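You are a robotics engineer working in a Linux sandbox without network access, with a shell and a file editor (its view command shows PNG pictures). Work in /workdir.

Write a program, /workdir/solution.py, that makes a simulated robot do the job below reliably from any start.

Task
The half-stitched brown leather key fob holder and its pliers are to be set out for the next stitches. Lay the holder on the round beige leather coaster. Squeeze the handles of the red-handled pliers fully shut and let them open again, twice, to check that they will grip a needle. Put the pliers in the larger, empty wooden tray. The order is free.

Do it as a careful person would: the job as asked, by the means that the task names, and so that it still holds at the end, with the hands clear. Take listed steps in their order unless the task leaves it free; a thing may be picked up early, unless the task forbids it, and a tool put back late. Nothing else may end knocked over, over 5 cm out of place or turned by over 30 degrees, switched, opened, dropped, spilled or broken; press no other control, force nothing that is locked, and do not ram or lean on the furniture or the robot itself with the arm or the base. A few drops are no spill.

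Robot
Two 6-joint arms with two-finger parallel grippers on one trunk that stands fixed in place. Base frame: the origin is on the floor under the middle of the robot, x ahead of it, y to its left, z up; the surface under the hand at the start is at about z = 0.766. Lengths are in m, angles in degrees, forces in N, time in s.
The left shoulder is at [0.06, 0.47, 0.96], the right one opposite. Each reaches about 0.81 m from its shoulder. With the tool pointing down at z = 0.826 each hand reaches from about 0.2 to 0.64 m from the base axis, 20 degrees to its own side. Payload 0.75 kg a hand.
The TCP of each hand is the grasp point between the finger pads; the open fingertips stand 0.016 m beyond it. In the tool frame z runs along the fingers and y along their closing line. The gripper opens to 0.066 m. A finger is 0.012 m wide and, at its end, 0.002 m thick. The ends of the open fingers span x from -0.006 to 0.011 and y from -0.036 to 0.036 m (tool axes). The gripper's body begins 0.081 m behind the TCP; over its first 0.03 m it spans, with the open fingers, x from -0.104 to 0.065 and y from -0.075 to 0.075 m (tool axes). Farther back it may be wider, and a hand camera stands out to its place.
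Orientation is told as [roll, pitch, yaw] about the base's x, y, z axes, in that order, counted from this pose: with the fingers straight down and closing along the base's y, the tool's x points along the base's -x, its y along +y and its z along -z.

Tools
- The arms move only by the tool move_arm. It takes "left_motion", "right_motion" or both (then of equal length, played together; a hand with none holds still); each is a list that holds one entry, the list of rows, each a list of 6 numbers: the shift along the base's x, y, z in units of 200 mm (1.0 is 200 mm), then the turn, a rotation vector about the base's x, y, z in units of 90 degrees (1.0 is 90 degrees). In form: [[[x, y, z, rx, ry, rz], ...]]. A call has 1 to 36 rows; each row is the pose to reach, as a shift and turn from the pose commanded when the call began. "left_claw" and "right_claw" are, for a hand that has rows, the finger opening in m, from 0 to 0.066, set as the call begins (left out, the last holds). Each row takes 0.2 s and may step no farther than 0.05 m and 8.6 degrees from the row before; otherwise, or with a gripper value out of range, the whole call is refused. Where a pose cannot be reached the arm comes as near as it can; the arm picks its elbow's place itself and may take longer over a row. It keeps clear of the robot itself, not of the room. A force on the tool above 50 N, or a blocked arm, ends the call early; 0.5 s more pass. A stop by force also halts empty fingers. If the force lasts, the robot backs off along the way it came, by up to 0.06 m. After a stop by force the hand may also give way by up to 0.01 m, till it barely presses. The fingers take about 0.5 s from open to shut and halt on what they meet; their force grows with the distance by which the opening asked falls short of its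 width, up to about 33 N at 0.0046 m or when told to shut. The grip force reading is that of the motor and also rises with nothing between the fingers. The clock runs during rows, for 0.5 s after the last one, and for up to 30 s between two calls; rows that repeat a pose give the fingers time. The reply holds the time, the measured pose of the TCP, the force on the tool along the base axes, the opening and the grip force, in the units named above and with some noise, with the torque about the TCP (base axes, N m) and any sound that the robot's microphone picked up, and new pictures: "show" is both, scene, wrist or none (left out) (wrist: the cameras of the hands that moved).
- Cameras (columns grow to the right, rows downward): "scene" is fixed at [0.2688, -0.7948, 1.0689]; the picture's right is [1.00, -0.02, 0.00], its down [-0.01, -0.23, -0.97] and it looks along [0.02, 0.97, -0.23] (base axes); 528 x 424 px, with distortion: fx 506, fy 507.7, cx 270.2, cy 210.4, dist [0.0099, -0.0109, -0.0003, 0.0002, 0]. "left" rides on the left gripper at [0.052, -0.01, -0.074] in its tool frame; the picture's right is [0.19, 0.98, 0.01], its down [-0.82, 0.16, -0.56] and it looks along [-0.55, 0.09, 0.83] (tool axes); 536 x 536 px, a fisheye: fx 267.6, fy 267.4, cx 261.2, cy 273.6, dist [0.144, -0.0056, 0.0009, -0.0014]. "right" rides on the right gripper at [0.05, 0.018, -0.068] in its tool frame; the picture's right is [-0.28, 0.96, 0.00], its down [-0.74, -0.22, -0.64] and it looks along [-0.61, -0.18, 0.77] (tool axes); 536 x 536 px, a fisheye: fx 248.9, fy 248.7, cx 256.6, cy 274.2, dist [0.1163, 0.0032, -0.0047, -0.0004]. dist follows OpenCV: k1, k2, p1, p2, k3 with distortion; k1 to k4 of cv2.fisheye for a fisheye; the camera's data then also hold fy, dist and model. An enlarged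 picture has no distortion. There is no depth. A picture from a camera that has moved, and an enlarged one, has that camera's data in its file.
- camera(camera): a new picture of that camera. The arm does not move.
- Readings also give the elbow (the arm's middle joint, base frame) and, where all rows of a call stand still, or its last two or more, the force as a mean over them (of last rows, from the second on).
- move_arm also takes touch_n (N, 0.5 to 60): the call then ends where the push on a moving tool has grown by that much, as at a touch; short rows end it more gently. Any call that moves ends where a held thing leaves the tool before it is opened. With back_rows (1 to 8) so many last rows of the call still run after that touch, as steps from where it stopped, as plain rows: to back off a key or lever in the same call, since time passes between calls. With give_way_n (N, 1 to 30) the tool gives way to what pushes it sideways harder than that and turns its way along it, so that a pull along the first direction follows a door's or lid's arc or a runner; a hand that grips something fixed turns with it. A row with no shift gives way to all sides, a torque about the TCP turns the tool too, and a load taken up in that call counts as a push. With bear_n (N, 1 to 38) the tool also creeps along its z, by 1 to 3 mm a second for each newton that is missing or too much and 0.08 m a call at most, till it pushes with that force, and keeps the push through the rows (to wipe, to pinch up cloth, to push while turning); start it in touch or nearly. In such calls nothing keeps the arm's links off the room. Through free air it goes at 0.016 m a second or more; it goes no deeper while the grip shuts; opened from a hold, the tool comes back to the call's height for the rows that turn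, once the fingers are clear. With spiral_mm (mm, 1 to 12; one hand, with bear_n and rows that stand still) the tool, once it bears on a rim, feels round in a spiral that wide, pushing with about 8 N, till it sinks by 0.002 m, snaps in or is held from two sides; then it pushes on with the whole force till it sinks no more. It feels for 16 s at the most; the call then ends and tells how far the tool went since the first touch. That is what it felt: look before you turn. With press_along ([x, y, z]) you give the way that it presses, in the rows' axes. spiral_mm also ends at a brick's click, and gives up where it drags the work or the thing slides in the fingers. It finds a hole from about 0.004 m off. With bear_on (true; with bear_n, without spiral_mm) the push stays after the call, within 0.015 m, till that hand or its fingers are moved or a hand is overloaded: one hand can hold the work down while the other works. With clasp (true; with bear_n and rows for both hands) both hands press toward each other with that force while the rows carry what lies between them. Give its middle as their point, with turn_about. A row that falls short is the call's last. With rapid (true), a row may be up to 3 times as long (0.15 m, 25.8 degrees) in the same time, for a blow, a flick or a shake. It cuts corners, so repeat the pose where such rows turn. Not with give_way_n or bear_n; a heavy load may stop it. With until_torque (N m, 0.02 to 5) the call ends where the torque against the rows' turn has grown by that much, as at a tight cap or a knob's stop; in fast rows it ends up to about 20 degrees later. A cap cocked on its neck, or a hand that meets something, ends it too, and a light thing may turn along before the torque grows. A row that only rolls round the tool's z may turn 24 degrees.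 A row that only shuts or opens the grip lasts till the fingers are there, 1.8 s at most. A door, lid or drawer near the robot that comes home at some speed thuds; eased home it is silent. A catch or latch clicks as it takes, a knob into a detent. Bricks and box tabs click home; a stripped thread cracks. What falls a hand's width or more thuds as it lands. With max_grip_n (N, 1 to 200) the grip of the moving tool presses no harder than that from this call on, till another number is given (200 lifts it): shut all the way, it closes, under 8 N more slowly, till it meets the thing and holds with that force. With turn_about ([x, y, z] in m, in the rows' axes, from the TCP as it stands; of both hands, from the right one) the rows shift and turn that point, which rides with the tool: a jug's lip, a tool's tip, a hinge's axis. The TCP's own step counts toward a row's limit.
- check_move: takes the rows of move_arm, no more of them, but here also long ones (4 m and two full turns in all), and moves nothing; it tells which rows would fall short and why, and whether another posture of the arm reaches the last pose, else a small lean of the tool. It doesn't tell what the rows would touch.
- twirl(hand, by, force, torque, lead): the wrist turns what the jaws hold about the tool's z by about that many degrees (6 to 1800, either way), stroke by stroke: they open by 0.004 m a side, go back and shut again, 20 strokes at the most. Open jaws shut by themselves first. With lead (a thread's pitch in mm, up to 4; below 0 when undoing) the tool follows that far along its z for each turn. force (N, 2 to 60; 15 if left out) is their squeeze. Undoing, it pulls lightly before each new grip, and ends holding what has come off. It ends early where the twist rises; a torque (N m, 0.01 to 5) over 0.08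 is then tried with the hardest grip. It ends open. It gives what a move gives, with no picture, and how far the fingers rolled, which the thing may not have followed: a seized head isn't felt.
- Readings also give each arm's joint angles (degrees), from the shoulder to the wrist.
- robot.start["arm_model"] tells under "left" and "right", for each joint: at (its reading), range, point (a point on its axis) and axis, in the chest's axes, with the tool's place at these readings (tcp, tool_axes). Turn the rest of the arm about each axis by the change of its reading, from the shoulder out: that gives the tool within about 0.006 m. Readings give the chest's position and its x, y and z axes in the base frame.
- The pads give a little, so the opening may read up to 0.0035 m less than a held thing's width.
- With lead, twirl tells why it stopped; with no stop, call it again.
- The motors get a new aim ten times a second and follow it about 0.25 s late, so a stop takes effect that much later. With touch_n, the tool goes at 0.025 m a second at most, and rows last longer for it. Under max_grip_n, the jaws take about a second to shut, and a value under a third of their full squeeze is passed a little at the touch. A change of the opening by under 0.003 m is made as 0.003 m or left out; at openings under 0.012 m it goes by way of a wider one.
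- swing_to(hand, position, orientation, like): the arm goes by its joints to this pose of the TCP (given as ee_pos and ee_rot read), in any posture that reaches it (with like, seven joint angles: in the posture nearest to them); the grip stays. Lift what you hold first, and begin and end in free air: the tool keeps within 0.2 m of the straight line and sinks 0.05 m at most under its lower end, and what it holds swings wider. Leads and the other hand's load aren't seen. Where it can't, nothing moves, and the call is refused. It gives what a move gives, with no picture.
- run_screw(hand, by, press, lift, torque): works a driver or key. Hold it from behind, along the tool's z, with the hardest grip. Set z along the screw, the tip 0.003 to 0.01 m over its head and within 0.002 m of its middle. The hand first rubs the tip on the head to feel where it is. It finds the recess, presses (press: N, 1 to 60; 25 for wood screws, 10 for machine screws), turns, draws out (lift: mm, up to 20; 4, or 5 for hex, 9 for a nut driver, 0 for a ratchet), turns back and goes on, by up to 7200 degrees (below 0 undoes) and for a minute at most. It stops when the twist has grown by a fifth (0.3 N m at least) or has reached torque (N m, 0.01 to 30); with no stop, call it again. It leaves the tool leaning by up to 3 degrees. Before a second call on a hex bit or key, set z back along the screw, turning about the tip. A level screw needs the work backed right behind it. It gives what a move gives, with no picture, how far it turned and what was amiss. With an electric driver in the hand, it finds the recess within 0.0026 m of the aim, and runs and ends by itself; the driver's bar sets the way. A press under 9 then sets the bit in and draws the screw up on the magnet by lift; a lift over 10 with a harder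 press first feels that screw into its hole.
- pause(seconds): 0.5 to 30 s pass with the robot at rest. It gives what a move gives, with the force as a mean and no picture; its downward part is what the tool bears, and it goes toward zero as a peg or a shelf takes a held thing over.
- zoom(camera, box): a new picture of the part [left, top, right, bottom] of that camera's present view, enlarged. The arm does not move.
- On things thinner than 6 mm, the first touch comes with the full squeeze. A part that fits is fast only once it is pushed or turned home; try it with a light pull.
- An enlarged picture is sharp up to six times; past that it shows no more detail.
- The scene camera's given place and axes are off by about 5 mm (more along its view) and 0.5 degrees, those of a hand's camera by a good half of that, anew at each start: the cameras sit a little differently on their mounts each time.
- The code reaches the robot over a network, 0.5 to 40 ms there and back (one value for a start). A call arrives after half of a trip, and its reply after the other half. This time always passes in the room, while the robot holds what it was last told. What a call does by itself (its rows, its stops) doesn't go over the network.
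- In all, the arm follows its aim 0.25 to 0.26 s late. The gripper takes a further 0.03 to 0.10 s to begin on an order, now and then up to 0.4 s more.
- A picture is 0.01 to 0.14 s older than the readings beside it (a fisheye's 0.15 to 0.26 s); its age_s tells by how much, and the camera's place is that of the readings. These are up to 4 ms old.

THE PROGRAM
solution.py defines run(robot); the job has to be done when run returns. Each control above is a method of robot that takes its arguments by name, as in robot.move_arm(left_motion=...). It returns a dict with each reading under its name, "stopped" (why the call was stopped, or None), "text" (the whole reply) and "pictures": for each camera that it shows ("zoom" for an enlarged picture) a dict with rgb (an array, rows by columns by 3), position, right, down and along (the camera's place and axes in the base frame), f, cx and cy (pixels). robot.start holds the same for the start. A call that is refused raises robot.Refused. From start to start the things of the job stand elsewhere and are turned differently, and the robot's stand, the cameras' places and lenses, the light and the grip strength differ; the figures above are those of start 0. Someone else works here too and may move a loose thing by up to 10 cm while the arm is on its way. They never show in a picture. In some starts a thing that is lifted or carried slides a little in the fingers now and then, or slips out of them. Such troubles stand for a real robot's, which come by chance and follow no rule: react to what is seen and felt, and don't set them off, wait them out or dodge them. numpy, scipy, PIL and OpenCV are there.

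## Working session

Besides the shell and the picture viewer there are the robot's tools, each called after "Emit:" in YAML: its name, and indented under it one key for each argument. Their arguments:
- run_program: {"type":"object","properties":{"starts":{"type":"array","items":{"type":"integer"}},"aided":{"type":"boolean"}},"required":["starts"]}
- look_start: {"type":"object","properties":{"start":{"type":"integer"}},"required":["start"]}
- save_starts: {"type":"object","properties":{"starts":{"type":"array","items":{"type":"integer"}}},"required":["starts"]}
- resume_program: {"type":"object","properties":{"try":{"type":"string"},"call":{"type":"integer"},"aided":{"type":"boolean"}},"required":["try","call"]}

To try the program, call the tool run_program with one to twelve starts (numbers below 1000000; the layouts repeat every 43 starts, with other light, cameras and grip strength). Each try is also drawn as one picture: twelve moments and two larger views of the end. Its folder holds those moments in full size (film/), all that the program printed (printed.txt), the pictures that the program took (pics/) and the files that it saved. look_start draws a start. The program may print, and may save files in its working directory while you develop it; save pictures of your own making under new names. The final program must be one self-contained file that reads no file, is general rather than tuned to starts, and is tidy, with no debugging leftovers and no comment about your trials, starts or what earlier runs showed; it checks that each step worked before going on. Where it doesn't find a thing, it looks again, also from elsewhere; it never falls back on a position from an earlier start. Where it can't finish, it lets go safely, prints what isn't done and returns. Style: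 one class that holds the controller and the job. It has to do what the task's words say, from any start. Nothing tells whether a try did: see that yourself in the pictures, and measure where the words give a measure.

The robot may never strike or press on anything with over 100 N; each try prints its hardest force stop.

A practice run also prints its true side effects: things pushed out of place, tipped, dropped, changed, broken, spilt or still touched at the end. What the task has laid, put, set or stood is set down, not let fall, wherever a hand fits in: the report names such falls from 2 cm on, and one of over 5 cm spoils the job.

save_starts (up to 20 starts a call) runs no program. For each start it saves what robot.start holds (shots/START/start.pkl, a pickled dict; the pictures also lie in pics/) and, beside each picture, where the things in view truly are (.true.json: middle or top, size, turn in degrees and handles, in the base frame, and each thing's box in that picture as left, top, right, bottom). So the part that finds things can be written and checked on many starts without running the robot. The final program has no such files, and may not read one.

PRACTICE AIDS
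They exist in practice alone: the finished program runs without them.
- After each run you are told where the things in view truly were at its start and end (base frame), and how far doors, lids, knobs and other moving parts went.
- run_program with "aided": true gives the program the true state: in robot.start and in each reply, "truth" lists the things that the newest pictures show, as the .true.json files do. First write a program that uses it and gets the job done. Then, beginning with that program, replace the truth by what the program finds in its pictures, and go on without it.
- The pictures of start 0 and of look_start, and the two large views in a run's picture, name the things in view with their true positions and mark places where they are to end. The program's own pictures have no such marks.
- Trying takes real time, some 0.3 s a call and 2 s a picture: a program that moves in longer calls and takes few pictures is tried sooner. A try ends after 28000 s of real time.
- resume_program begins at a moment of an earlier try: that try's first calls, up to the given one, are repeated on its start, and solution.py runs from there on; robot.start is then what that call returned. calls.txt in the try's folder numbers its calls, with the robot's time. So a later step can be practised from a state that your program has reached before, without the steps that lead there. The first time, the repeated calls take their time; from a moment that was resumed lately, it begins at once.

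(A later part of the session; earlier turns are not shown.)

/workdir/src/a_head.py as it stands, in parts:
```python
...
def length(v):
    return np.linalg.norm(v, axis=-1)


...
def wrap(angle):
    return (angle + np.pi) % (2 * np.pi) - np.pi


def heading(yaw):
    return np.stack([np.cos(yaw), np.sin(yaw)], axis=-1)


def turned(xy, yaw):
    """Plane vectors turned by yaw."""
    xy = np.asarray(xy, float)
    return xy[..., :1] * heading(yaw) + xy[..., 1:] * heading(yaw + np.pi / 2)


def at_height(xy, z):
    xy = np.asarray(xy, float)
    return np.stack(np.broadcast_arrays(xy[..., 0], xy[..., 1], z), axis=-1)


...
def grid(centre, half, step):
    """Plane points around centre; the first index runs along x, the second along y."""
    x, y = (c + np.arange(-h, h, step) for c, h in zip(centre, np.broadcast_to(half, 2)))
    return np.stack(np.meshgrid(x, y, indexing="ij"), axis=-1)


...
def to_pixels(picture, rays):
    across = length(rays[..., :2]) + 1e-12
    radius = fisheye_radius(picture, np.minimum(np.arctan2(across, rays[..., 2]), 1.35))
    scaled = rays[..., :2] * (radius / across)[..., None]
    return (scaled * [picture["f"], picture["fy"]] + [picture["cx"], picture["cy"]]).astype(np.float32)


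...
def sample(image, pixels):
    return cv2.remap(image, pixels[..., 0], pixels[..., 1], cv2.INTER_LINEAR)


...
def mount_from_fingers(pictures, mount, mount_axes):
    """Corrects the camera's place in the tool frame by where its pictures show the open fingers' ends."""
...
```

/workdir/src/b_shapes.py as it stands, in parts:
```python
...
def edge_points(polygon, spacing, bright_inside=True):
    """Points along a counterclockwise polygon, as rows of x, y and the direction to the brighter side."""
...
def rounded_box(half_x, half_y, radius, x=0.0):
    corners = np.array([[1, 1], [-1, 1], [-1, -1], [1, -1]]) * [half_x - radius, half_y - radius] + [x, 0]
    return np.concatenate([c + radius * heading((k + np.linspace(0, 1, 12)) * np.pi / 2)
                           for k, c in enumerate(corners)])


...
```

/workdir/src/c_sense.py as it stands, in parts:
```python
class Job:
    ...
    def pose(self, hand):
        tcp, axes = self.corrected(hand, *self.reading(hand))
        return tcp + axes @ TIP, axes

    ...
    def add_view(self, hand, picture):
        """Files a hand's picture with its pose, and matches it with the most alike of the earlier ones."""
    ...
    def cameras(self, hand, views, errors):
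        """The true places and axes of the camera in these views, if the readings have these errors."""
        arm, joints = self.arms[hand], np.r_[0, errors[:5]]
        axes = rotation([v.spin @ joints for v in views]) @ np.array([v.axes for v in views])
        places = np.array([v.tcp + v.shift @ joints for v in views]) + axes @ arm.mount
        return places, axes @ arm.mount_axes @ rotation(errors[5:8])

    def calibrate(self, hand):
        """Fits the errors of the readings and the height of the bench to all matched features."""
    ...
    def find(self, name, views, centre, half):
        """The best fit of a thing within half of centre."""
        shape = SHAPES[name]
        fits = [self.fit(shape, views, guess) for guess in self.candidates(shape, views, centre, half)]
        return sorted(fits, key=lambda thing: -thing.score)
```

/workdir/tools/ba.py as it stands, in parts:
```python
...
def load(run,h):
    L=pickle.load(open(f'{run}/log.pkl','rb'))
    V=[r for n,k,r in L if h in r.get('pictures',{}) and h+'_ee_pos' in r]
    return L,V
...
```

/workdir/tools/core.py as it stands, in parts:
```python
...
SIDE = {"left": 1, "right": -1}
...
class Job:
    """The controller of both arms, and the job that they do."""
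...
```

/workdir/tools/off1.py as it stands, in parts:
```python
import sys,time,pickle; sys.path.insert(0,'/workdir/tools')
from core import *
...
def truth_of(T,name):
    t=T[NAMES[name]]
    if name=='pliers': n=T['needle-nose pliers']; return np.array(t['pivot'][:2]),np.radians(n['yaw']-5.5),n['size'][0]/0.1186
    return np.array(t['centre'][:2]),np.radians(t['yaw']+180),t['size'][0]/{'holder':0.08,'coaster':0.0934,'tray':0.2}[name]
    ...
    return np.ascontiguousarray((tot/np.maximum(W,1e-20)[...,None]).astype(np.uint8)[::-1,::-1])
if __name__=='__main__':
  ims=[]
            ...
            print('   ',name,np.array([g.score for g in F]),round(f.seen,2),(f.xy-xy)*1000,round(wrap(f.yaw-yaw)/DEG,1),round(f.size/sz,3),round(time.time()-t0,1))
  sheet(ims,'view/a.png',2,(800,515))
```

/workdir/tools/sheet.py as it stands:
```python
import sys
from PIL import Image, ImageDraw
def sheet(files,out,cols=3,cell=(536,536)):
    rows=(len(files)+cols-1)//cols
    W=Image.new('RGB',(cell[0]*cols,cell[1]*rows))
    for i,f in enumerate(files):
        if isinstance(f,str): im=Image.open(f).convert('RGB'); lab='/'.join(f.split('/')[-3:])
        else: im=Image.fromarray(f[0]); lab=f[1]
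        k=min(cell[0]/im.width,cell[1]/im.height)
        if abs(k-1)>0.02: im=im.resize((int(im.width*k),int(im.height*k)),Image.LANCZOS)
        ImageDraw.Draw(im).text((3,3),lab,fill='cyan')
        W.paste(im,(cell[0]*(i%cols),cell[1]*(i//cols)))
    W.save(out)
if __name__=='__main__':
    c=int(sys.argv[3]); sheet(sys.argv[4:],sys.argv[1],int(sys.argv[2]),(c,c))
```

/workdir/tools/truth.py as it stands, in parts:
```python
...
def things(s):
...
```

```bash
cd /workdir && ls runs/002_start3 runs/002_start3/pics | head -80; python3 -c "
import pickle
L=pickle.load(open('runs/003_start10/log.pkl','rb'))
for t in L[0][2]['truth']: print({k:v for k,v in t.items() if k not in ('box',)})
print(L[5][2]['text'])
print(L[5][2].keys())
"
```

```text
runs/002_start3:
ba_right.pkl
calls.txt
film
film.png
log.pkl
m_right.pkl
pics
printed.txt
solution.py

runs/002_start3/pics:
000_left.json
000_left.png
000_right.json
000_right.png
000_scene.json
000_scene.png
001_zoom.json
001_zoom.png
002_zoom.json
002_zoom.png
004_right.json
004_right.png
005_right.json
005_right.png
006_zoom.json
006_zoom.png
007_right.json
007_right.png
009_right.json
009_right.png
010_zoom.json
010_zoom.png
011_right.json
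011_right.png
012_right.json
012_right.png
013_zoom.json
013_zoom.png
014_zoom.json
014_zoom.png
016_right.json
016_right.png
017_right.json
017_right.png
018_zoom.json
018_zoom.png
019_right.json
019_right.png
021_right.json
021_right.png
022_zoom.json
022_zoom.png
023_right.json
023_right.png
024_right.json
024_right.png
025_zoom.json
025_zoom.png
026_zoom.json
026_zoom.png
030_right.json
030_right.png
032_right.json
032_right.png
033_zoom.json
033_zoom.png
034_right.json
034_right.png
035_right.json
035_right.png
036_zoom.json
036_zoom.png
{'name': 'leather key fob holder', 'centre': [0.646, -0.112, 0.879], 'size': [0.088, 0.065, 0.025], 'yaw': -146.0, 'tilt': 0, 'foot_top_z': [0.866, 0.891]}
{'name': 'leather coaster blank', 'centre': [0.405, 0.064, 0.868], 'size': [0.103, 0.103, 0.004], 'yaw': 31.0, 'tilt': 0, 'foot_top_z': [0.866, 0.87]}
{'name': 'pliers handle', 'centre': [0.384, -0.107, 0.871], 'handles': [[0.395, -0.088, 0.871]], 'moves': 'turns', 'axis': [0.0, 0.0, -1.0], 'pivot': [0.365, -0.145, 0.871], 'now': 11.0, 'shut_open': [11.0, 0.0]}
{'name': 'needle-nose pliers', 'centre': [0.358, -0.116, 0.871], 'size': [0.131, 0.029, 0.01], 'yaw': -91.0, 'tilt': 0, 'foot_top_z': [0.866, 0.876]}
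{'name': 'finished work tray', 'centre': [0.423, -0.384, 0.878], 'size': [0.199, 0.139, 0.025], 'yaw': -87.0, 'tilt': 0, 'foot_top_z': [0.866, 0.891]}
{'name': 'clamp screw', 'centre': [0.6, 0.21, 0.957], 'handles': [[0.6, 0.206, 0.957]], 'moves': 'turns', 'axis': [-0.02, 1.0, 0.0], 'pivot': [0.599, 0.229, 0.957], 'now': 0.0, 'shut_open': [0.0, 720.0]}
{'name': 'opened needle packet', 'centre': [0.591, 0.128, 0.867], 'corners': [[0.632, 0.095, 0.866], [0.62, 0.171, 0.866], [0.55, 0.16, 0.866], [0.562, 0.084, 0.866]], 'top_z': 0.868, 'own_corners': [[0.55, 0.16, 0.866], [0.562, 0.084, 0.866], [0.632, 0.095, 0.866], [0.62, 0.171, 0.866]], 'lies_open': 1.0}
{'name': 'spare harness needle', 'centre': [0.589, -0.05, 0.867], 'size': [0.059, 0.001, 0.001], 'yaw': -132.0, 'tilt': 0, 'foot_top_z': [0.866, 0.867]}
{'name': 'bone folder', 'centre': [0.636, 0.046, 0.869], 'size': [0.161, 0.025, 0.006], 'yaw': -23.0, 'tilt': 0, 'foot_top_z': [0.866, 0.873]}
{'name': 'clamp jaw', 'centre': [0.598, 0.294, 0.959], 'moves': 'slides', 'axis': [0.02, -1.0, 0.0], 'now': 0.0, 'shut_open': [0.0, 0.009]}
{'name': 'lid', 'centre': [0.609, -0.531, 1.023], 'size': [0.034, 0.034, 0.018], 'yaw': 69.0, 'tilt': 0, 'foot_top_z': [1.014, 1.032]}
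{'name': 'thread burner', 'centre': [0.633, -0.349, 0.875], 'size': [0.139, 0.02, 0.018], 'yaw': -35.0, 'tilt': 0, 'foot_top_z': [0.866, 0.884]}
{'name': 'lid', 'centre': [0.382, -0.673, 1.001], 'size': [0.034, 0.034, 0.018], 'yaw': -91.0, 'tilt': 0, 'foot_top_z': [0.992, 1.01]}
{'name': 'waxed thread', 'centre': [0.628, -0.227, 0.87], 'corners': [[0.694, -0.274, 0.868], [0.657, -0.135, 0.87], [0.589, -0.19, 0.867], [0.584, -0.249, 0.882]], 'top_z': 0.896}
{'name': 'thread burner button', 'centre': [0.644, -0.357, 0.885], 'handles': [[0.644, -0.357, 0.887]], 'moves': 'slides', 'axis': [0.0, 0.0, -1.0], 'now': -0.0, 'shut_open': [0.0, 0.002]}
taken
dict_keys(['stopped', 'text', 'taken', 'truth', 'pictures'])
```

View /workdir/start0/pics/000_scene.png

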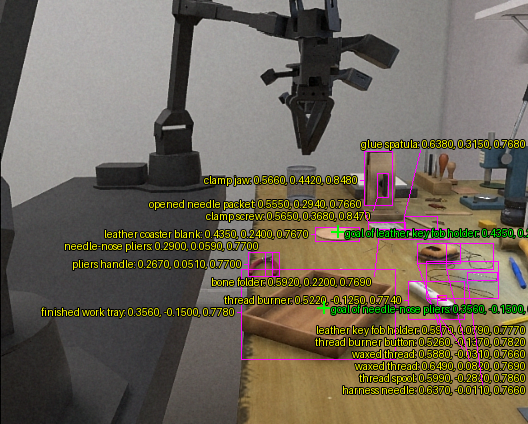

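```bash
cd /workdir && cat > tools/off2.py <<'EOF'
import sys,time,pickle; sys.path.insert(0,'/workdir/tools')
from off1 import *
out={}
for s in sys.argv[1:]:
    L=pickle.load(open(f'runs/003_start{s}/log.pkl','rb')); T={t['name']:t for t in L[0][2]['truth']}
    J=Job(SimpleNamespace(start=L[0][2]))
    for h in SIDE:
        V=[r for n,k,r in L if h in r.get('pictures',{}) and h+'_ee_pos' in r]; arm=J.arms[h]
        arm.mount=mount_from_fingers([v['pictures'][h] for v in V[:6]],arm.mount,arm.mount_axes)
        for v in V: J.state.update(v); J.add_view(h,v['pictures'][h])
        J.calibrate(h)
    J.robot=None; J.state.pop('pictures')
    for a in J.arms.values():
        for v in a.views: v.tones=None; v.marks=None; v.clear=v.clear>0.5
    pickle.dump((J,T),open(f'/tmp/J{s}.pkl','wb'))
EOF
OMP_NUM_THREADS=1 python3 tools/off2.py 1 7 & OMP_NUM_THREADS=1 python3 tools/off2.py 10 14; wait
cat > tools/off3.py <<'EOF'
import sys,time,pickle; sys.path.insert(0,'/workdir/tools')
from off1 import *
def load(s):
    J,T=pickle.load(open(f'/tmp/J{s}.pkl','rb'))
    for a in J.arms.values():
        for v in a.views: v.tones=np.log(v.picture['rgb']+np.float32(10)); v.clear=v.clear.astype(np.float32)
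    return J,T
def patch(J,v,xy,yaw,size,z,half=0.055,step=0.0004):
    arm=J.arms[v.hand]; (p,),(a,)=J.cameras(v.hand,[v],arm.errors)
    plane=xy+size*turned(grid((0,0),half,step),yaw); r=at_height(plane,arm.bench+z*size)-p
    im=sample(v.picture['rgb'],to_pixels(v.picture,r@a))
    d=p-at_height(xy,arm.bench); 
    return np.ascontiguousarray(im[::-1,::-1]),turned(d[:2],-yaw)/d[2],d[2]
def overlay(im,edges,half=0.055,step=0.0004,col=(0,255,0)):
    for e in edges:
        i,j=(half-e[:2])/step-1; cv2.circle(im,(int(round(j)),int(round(i))),0,col,1)
if __name__=='__main__':
  ims=[]
  for s in sys.argv[1:]:
    J,T=load(s); xy,yaw,sz=truth_of(T,'holder')
    for h in SIDE:
        arm=J.arms[h]
        f=J.find('holder',arm.views[:6],xy,0.04)[0]
        P=[(patch(J,v,f.xy,yaw,sz,0.0225),k) for k,v in enumerate(arm.views)]
        P=sorted([p for p in P if p[0][0].mean()>30],key=lambda p:length(p[0][1]))[:3]
        for (im,sl,z),k in P:
            im=(255*(im/255.)**0.6).astype(np.uint8)
            ims.append((im,f'{s}{h}{k} {sl} {z:.2f}'))
  sheet(ims,'view/a.png',6,(275,275))
EOF
OMP_NUM_THREADS=1 python3 tools/off3.py 1 7 10 14
```

```text
(no output)
```

View /workdir/view/a.png

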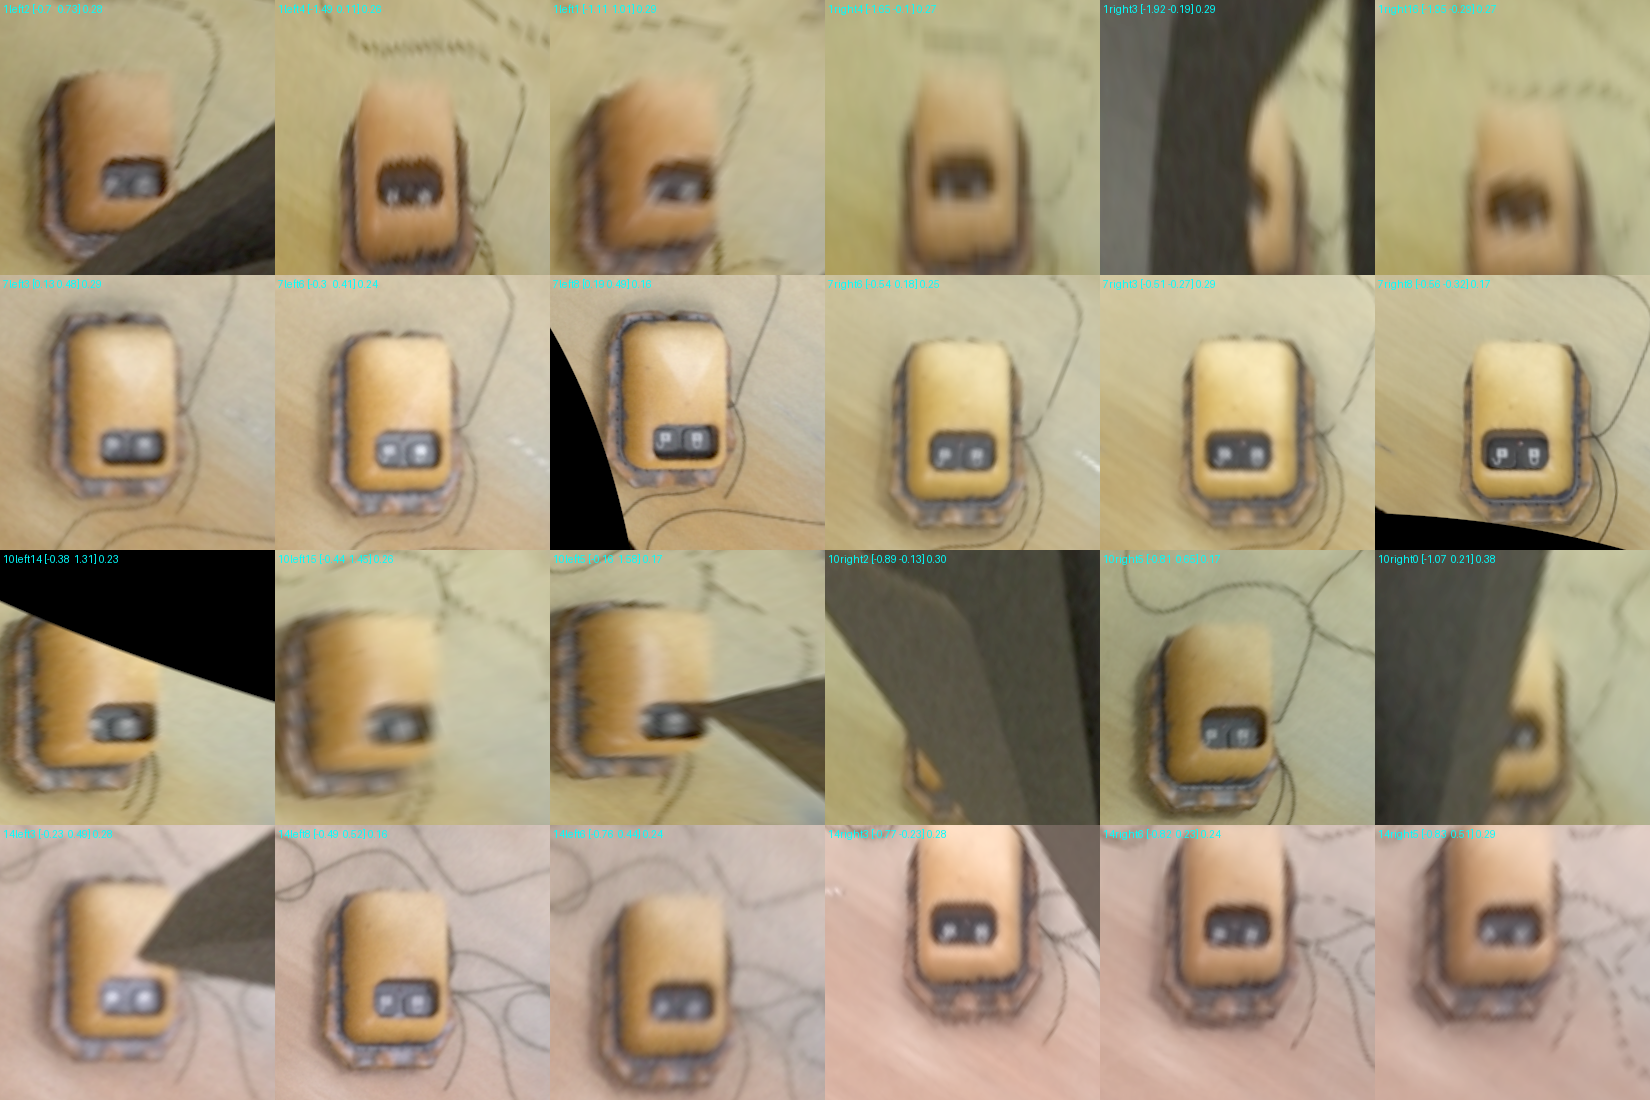

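```bash
cd /workdir && cat > tools/off4.py <<'EOF'
import sys; sys.path.insert(0,'/workdir/tools')
from off3 import *
from scipy.optimize import least_squares
G=[]
for s in (1,7,10,14):
    J,T=load(s); xy,yaw,sz=truth_of(T,'holder')
    for h in SIDE:
        arm=J.arms[h]; f=J.find('holder',arm.views[:6],xy,0.04)[0]; V=[]
        for k,v in enumerate(arm.views):
            (p,),(a,)=J.cameras(h,[v],arm.errors); d=p-at_height(f.xy,arm.bench); sl=d[:2]/d[2]
            pts=at_height(f.xy+turned(np.array([[.04,.03],[.04,-.03],[-.04,.03],[-.04,-.03],[0,0],[-.015,0]]),yaw),arm.bench+0.01)
            if length(sl)<1.35 and sample(v.clear,to_pixels(v.picture,(pts-p)@a)[None]).min()>0.9: V.append((v,p,a,sl,cv2.GaussianBlur(v.tones[...,1],(0,0),0.5)))
        print(s,h,len(V),f.xy-xy,wrap(f.yaw-yaw)/DEG)
        if V: G.append(dict(s=s,h=h,V=V,pose=np.r_[f.xy,yaw],sz=sz,b=arm.bench,J=J))
def model(m):
    fl=np.array([[m[9],m[11]],[m[9]-m[13],m[12]],[m[10]+m[14],m[12]],[m[10],m[11]]]); fl=np.r_[fl,(fl*[1,-1])[::-1]]
    def n(poly,k,b=True):
        run=length(np.diff(np.r_[poly,poly[:1]],axis=0)).sum(); return edge_points(poly,run/k,b)[:k]
    return [(m[0],n(rounded_box(m[1],m[2],0.005,m[3]),30,False),-9,9),(m[4],n(rounded_box(m[5],m[6],0.009,m[7]),48),-9,0.2),(m[8],n(fl,56,False),-0.1,9)]
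m=np.array([.0225,.0077,.0133,-.015,.008,.032,.021,.0028,0.001,.04,-.04,.0165,.028,.016,.013])
def pts(g,pose,M,view):
    v,p,a,sl,im=view; o=[];nn=[];vis=[]
    for z,e,lo,hi in M:
        P=at_height(pose[:2]+g['sz']*turned(e[:,:2],pose[2]),g['b']+z*g['sz']); N=at_height(heading(e[:,2]+pose[2]),0)
        c=N[:,:2]@sl; o.append(P); nn.append(N); vis.append((c>lo)&(c<hi))
    return np.concatenate(o),np.concatenate(nn),np.concatenate(vis)
for it,R in enumerate((0.006,0.004,0.003,0.003,0.0025,0.0025)):
    obs=[]; M=model(m); t=np.arange(-R,R,0.0002)
    for g in G:
        for view in g['V']:
            v,p,a,sl,im=view; P,N,vis=pts(g,g['pose'],M,view)
            Q=P[:,None]+N[:,None]*t[None,:,None]; prof=sample(np.exp(im),to_pixels(v.picture,(Q-p)@a))
            d=cv2.GaussianBlur(np.gradient(prof,axis=1),(9,1),2); k=d.argmax(1); ok=vis&(k>1)&(k<len(t)-2)&(d.max(1)>1.0)
            obs.append((g,view,Q[np.arange(len(k)),k],ok))
    def res(x):
        M=model(x[:15]); r=[(x[:15]-m)*0.02,[10*(x[9]+x[10])]]
        for g,view,Q,ok in obs:
            i=[id(q) for q in G].index(id(g)); P,N,_=pts(g,x[15+3*i:18+3*i],M,view); p=view[1]
            S=p+(Q-p)*((P[:,2]-p[2])/(Q[:,2]-p[2]))[:,None]; r.append(dot(S-P,N)[ok])
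        return np.concatenate(r)*1000
    o=least_squares(res,np.r_[m,np.concatenate([g['pose'] for g in G])],loss='cauchy',f_scale=0.7,x_scale=0.001,max_nfev=12)
    m=o.x[:15]
    for i,g in enumerate(G): g['pose']=o.x[15+3*i:18+3*i]
    print(m*1000,np.median(np.abs(o.fun)))
ims=[]
for g in G:
    for view in g['V'][:3]:
        v,p,a,sl,_=view; im,_,_=patch(g['J'],v,g['pose'][:2],g['pose'][2],g['sz'],0.01); im=(255*(im/255.)**0.6).astype(np.uint8)
        P,N,vis=pts(g,g['pose'],model(m),view); P=P[vis]; S=p+(P-p)*((g['b']+0.01*g['sz']-p[2])/(P[:,2]-p[2]))[:,None]
        overlay(im,turned(S[:,:2]-g['pose'][:2],-g['pose'][2])/g['sz']); ims.append((im,f"{g['s']}{g['h']}"))
sheet(ims,'view/a.png',6,(275,275))
EOF
OMP_NUM_THREADS=1 python3 tools/off4.py
```

```text
1 left 0 [0.01 0.02] 1.7853087301029045
1 right 0 [0.01 0.  ] -0.15290286307523177
7 left 7 [-0.01 -0.  ] -1.5432324375532962
7 right 7 [ 0.01 -0.01] 0.48134333786786904
10 left 0 [0. 0.] -1.939304531637249
10 right 2 [-0.    0.01] 0.42278033958578726
14 left 9 [-0. -0.] -1.290950143089096
14 right 5 [-0.01 -0.02] 178.64195867241895
[ 19.67   8.24  13.25 -14.99  10.54  31.23  21.16   2.07  -1.67  39.16 -39.16  17.9   28.85  16.54   8.56] 0.6650916776131772
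[ 19.32   8.34  13.48 -14.86  10.58  31.38  21.22   2.1   -1.8   39.08 -39.08  18.02  30.83  16.77  10.07] 0.526307004119893
[ 19.29   8.35  13.45 -14.83  10.48  31.36  21.24   2.16  -1.57  39.18 -39.18  18.17  31.38  17.56  10.49] 0.49234066455831144
[ 19.29   8.37  13.47 -14.65  10.37  31.34  21.21   2.32  -1.21  39.12 -39.12  18.12  31.7   18.31  10.57] 0.4770720270024079
[ 19.21   8.38  13.48 -14.48  10.33  31.38  21.25   2.5   -1.06  39.04 -39.04  17.77  31.83  18.16  10.42] 0.47282310823444906
[ 19.2    8.37  13.48 -14.48  10.3   31.39  21.23   2.52  -1.06  39.06 -39.06  17.8   31.87  17.14  10.52] 0.48582000479041665
```

View /workdir/view/a.png

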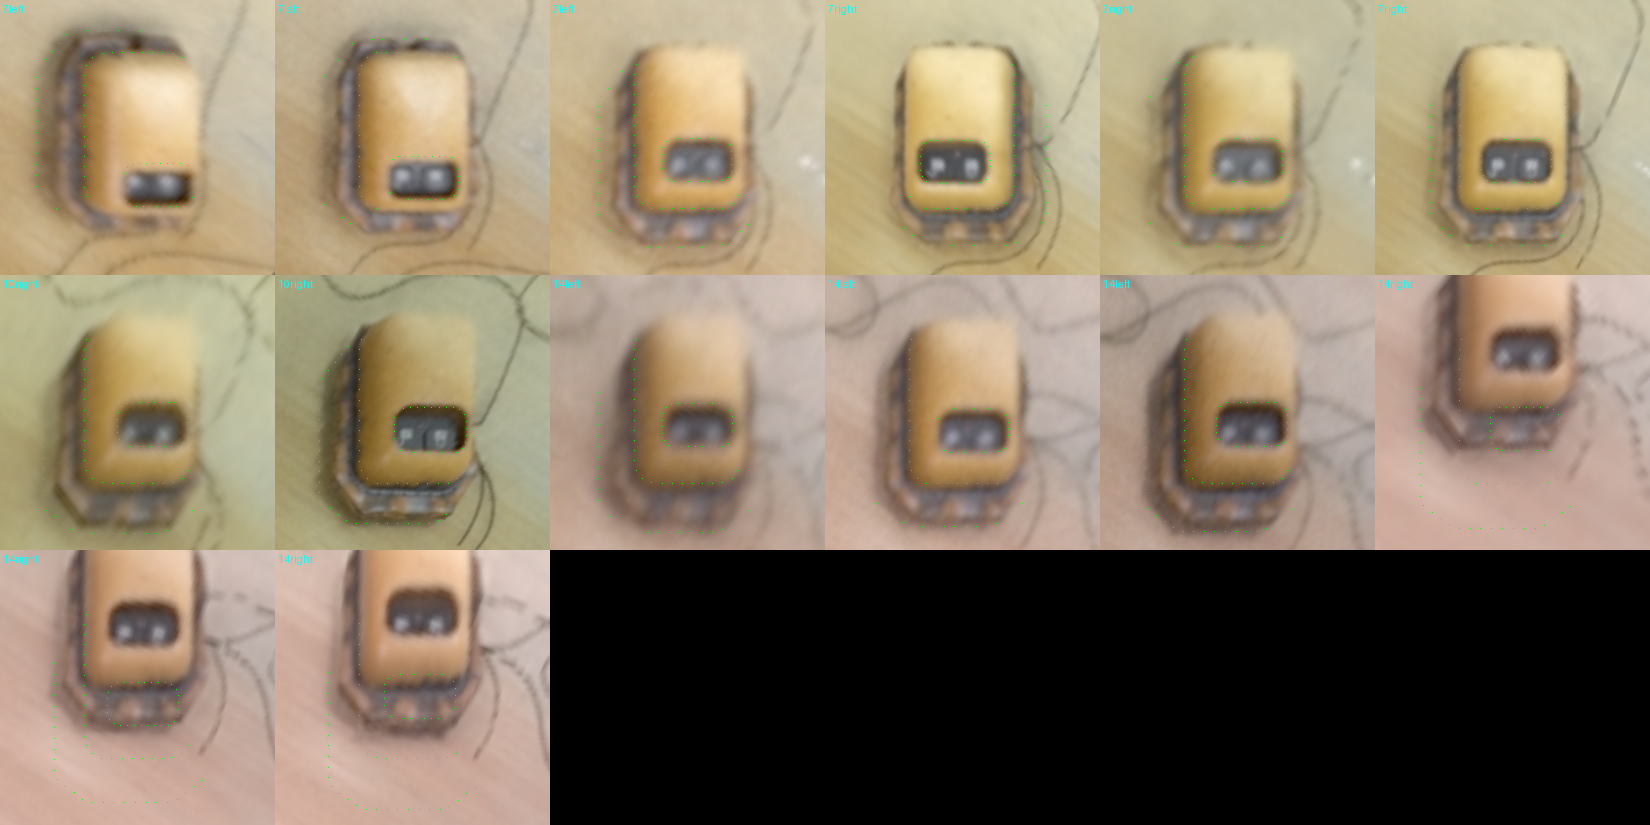

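```bash
cd /workdir && python3 - <<'EOF'
s=open('tools/off4.py').read()
s=s.replace("V=[]\n        for k,v","V=[]\n        if abs(wrap(f.yaw-yaw))>2: f.xy=f.xy+0.03*sz*heading(yaw)\n        for k,v")
s=s.replace("m=np.array([.0225,.0077,.0133,-.015,.008,.032,.021,.0028,0.001,","m=np.array([.0195,.0082,.0133,-.015,.0103,.0315,.021,.0025,0.001,")
s=s.replace("pose=np.r_[f.xy,yaw]","pose=np.r_[f.xy+0.001*heading(yaw),yaw]").replace("(0.006,0.004,0.003,0.003,0.0025,0.0025)","(0.005,0.004,0.003,0.003,0.0025,0.0025,0.002)")
open('tools/off4.py','w').write(s)
s=open('tools/off3.py').read()
s=s.replace("cv2.circle(im,(int(round(j)),int(round(i))),0,col,1)","cv2.circle(im,(int(round(j)),int(round(i))),1,col,-1)")
open('tools/off3.py','w').write(s)
EOF
ls /tmp/J*.pkl && OMP_NUM_THREADS=1 python3 tools/off4.py
```

```text
/tmp/J1.pkl
/tmp/J10.pkl
/tmp/J14.pkl
/tmp/J7.pkl
1 left 0 [0.01 0.02] 1.7853087301029045
1 right 0 [0.01 0.  ] -0.15290286307523177
7 left 7 [-0.01 -0.  ] -1.5432324375532962
7 right 7 [ 0.01 -0.01] 0.48134333786786904
10 left 0 [0. 0.] -1.939304531637249
10 right 2 [-0.    0.01] 0.42278033958578726
14 left 9 [-0. -0.] -1.290950143089096
14 right 5 [ 0.01 -0.  ] 178.64195867241895
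[ 19.46   8.4   13.4  -14.62  10.59  31.42  21.29   2.43  -0.36  39.13 -39.13  18.51  27.26  15.87   6.8 ] 0.5338952807741192
[ 19.58   8.42  13.46 -14.59  10.49  31.36  21.29   2.52  -0.34  39.32 -39.32  18.44  27.33  16.57   6.76] 0.5653068530171872
[ 19.53   8.43  13.48 -14.53  10.47  31.41  21.29   2.57   0.4   39.45 -39.45  18.18  27.32  16.78   6.36] 0.4800617717229292
[ 19.47   8.43  13.45 -14.63  10.37  31.39  21.3    2.51   1.    39.63 -39.63  17.91  27.42  17.     6.07] 0.45724751384974904
[ 19.35   8.43  13.48 -14.51  10.23  31.35  21.31   2.56   1.3   39.57 -39.57  17.93  27.48  16.71   5.81] 0.45388614430472635
[ 19.36   8.41  13.5  -14.5   10.28  31.37  21.31   2.55   1.54  39.63 -39.63  17.95  27.52  16.84   5.83] 0.43685145053221486
[ 19.3    8.4   13.51 -14.48  10.15  31.34  21.33   2.6    1.49  39.49 -39.49  18.16  27.46  16.31   5.48] 0.3823783120108216
```

View /workdir/view/a.png

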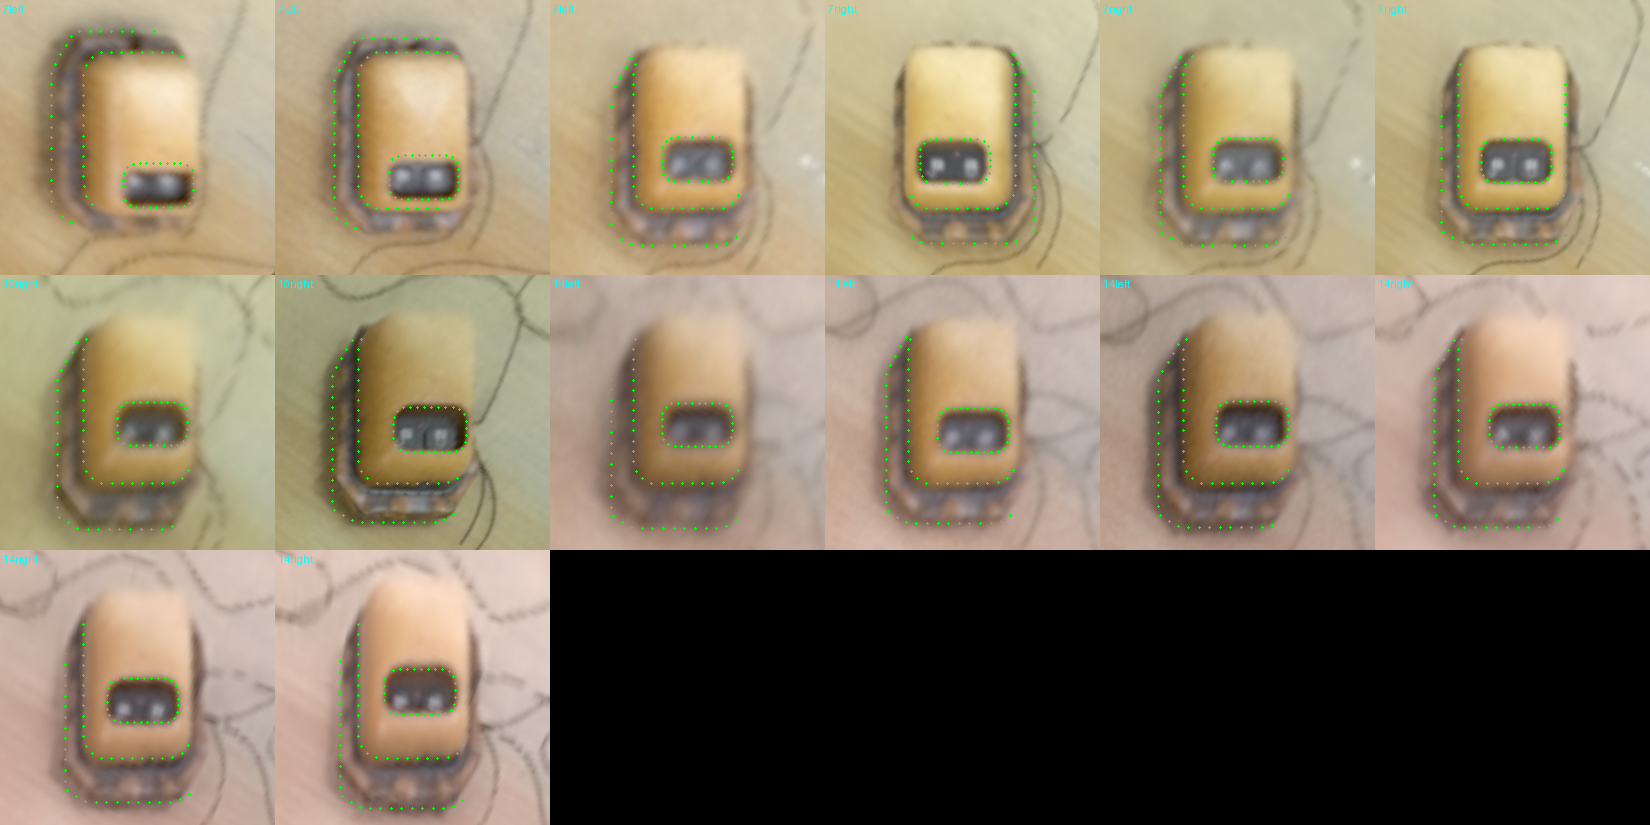

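```bash
cd /workdir && cat tools/fric3.py | head -50; python3 - <<'EOF'
import pickle,sys,numpy as np
sys.path.insert(0,'tools')
from truth import things
d=pickle.load(open('shots/0/start.pkl','rb')); print(d['arm_model']['right']['range'],d['arm_model']['right']['at'])
for s in range(20):
    d=pickle.load(open(f'shots/{s}/start.pkl','rb')); T=things(s); b=T['leather key fob holder']['foot_top_z'][0]
    f=lambda k:(T[k]['centre'][:2],T[k].get('yaw')) if k in T else None
    print(s,b,round(d['left_ee_pos'][2]-b,3),round(d['right_ee_pos'][2]-b,3),'P',f('needle-nose pliers'),'T',f('finished work tray'),'H',f('leather key fob holder'),'C',f('leather coaster blank')[0])
EOF
```

```text
from geo import *
from base_exp import Arm
np.set_printoptions(suppress=True,linewidth=220,precision=2)
A=[];B=[];ci=0;D=[]
for s in (1,7,10,14):
    L=pickle.load(open(f'runs/003_start{s}/log.pkl','rb')); st=L[0][2]
    for h in('left','right'):
        arm=Arm(st,h); p=np.array(st[h+'_ee_pos']); R=R0
        for n,k,r in L[1:]:
            if k and h+'_motion' in k:
                row=np.array(k[h+'_motion'][0][-1]); qm=np.radians(np.array(r[h+'_joint angles'])[arm.I])
                f=lambda t:(p+row[:3]*0.2*t,Rot.from_rotvec(row[3:]*np.pi/2*t).as_matrix()@R)
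                qa,_=arm.ik(*f(0.6),qm);qb,_=arm.ik(*f(0.95),qm); p,R=f(1); qc,e=arm.ik(p,R,qm)
                _,_,J=arm.fk(qm); tau=-np.r_[np.cross(arm.A[:3],arm.P[4]-arm.P[:3])@r[h+'_contact_force'],arm.A[3:]@r[h+'_wrist_torque']]
                e=np.r_[p-r[h+'_ee_pos'],Rot.from_matrix(R@toolR(r[h+'_ee_rot']).T).as_rotvec()]
                P=np.r_[arm.P,[p]]; com=(P[1:]+P[:-1])/2; m=np.array([0,0.8,0.35,0.4,0.1,0.6])
                g=np.array([sum(m[k]*np.cross(com[k]-P[j],[0,0,-9.8])@arm.A[j] for k in range(j,6)) for j in range(6)])
                o=np.zeros((6,24)); o[:3,3*ci:3*ci+3]=np.eye(3); W=np.array([1,1,1,.3,.3,.3])
                A.append(np.c_[J*tau,(J*g)[:,1:5],o]*W[:,None]);B.append(e*W)
                D.append((ci,tau,g,np.degrees(qc-qa),np.degrees(qc-qb),np.hypot(*(arm.P[4]-arm.P[1])[:2])))
        ci+=1
A=np.array(A);B=np.array(B)
x=least_squares(lambda x:(A@x-B).ravel(),np.zeros(34),loss='soft_l1',f_scale=0.001).x
print('deg/Nm',np.degrees(x[:6]),'grav',np.degrees(x[6:10]),'off',(x[10:]*1000).reshape(-1,3).round(1).tolist()); print('res',np.median(abs(A@x-B),axis=0)*1000,np.percentile(abs(A@x-B),95,axis=0)*1000)
C,T,G,d1,d2,rr=[np.array(v) for v in zip(*D)]
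for j in range(6):
    for sg in(1,-1):
        k=(d1[:,j]*sg>2)&(d2[:,j]*sg>0)
        c=np.polyfit(rr[k],T[k,j],1)
        print(j,sg,k.sum(),T[k,j].mean().round(2),T[k,j].std().round(2),'vs reach',c,np.std(np.polyval(c,rr[k])-T[k,j]).round(2),np.array([T[k&(C==c),j].mean() for c in range(8)]))
[[-175.0, 175.0], [-104.0, 70.0], [0.0, 0.0], [2.0, 178.0], [-175.0, 175.0], [-105.0, 126.0], [-175.0, 175.0]] [52.66, 20.56, 0.0, 72.55, 0.02, 87.77, 52.55]
0 0.766 0.203 0.238 P ([0.29, 0.059], 88.0) T ([0.356, -0.15], 56.0) H ([0.597, 0.079], -148.0) C [0.435, 0.24]
1 0.855 0.215 0.176 P ([0.373, 0.2], 137.0) T ([0.487, -0.095], -66.0) H ([0.724, 0.216], -146.0) C [0.496, 0.415]
2 0.783 0.247 0.249 P ([0.354, 0.124], -22.0) T ([0.401, -0.279], -40.0) H ([0.635, 0.1], -141.0) C [0.362, 0.249]
3 0.754 0.243 0.247 P ([0.412, -0.021], 35.0) T ([0.363, -0.259], 81.0) H ([0.571, 0.031], -142.0) C [0.413, 0.152]
4 0.745 0.274 0.231 P ([0.318, -0.004], 170.0) T ([0.346, -0.352], 176.0) H ([0.586, -0.061], -151.0) C [0.415, 0.128]
5 0.849 0.264 0.175 P ([0.363, 0.113], -26.0) T ([0.427, -0.15], 136.0) H ([0.672, 0.19], -140.0) C [0.45, 0.364]
6 0.842 0.178 0.178 P ([0.344, 0.008], 162.0) T ([0.307, -0.23], 173.0) H ([0.589, 0.015], -148.0) C [0.413, 0.21]
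7 0.746 0.231 0.296 P ([0.214, -0.023], -92.0) T ([0.355, -0.173], -81.0) H ([0.512, 0.017], -141.0) C [0.286, 0.127]
8 0.844 0.175 0.174 P ([0.391, -0.047], -19.0) T ([0.415, -0.222], -175.0) H ([0.63, 0.094], -144.0) C [0.388, 0.256]
9 0.749 0.248 0.282 P ([0.394, 0.071], -175.0) T ([0.361, -0.264], -89.0) H ([0.553, -0.042], -150.0) C [0.264, 0.073]
10 0.866 0.198 0.301 P ([0.358, -0.116], -91.0) T ([0.423, -0.384], -87.0) H ([0.646, -0.112], -146.0) C [0.405, 0.064]
11 0.755 0.245 0.226 P ([0.37, -0.012], -138.0) T ([0.256, -0.305], -85.0) H ([0.527, -0.12], -153.0) C [0.301, 0.081]
12 0.846 0.2 0.203 P ([0.275, -0.113], -20.0) T ([0.354, -0.294], -91.0) H ([0.584, -0.064], -148.0) C [0.419, 0.07]
13 0.74 0.283 0.275 P ([0.395, -0.076], -148.0) T ([0.343, -0.385], -150.0) H ([0.584, -0.02], -144.0) C [0.363, 0.111]
14 0.757 0.256 0.231 P ([0.3, 0.042], -53.0) T ([0.399, -0.237], 2.0) H ([0.592, 0.073], -140.0) C [0.421, 0.145]
15 0.856 0.206 0.175 P ([0.383, 0.158], 42.0) T ([0.33, -0.249], 131.0) H ([0.625, 0.082], -145.0) C [0.309, 0.268]
16 0.747 0.199 0.198 P ([0.31, 0.004], 16.0) T ([0.351, -0.154], 175.0) H ([0.537, 0.067], -142.0) C [0.326, 0.22]
17 0.759 0.288 0.253 P ([0.311, -0.065], -130.0) T ([0.346, -0.407], -161.0) H ([0.548, -0.057], -146.0) C [0.302, 0.118]
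18 0.789 0.298 0.216 P ([0.341, -0.053], -167.0) T ([0.297, -0.253], 99.0) H ([0.566, -0.058], -148.0) C [0.343, 0.128]
19 0.772 0.199 0.286 P ([0.411, 0.096], -4.0) T ([0.411, -0.188], 95.0) H ([0.615, 0.073], -142.0) C [0.347, 0.217]
```

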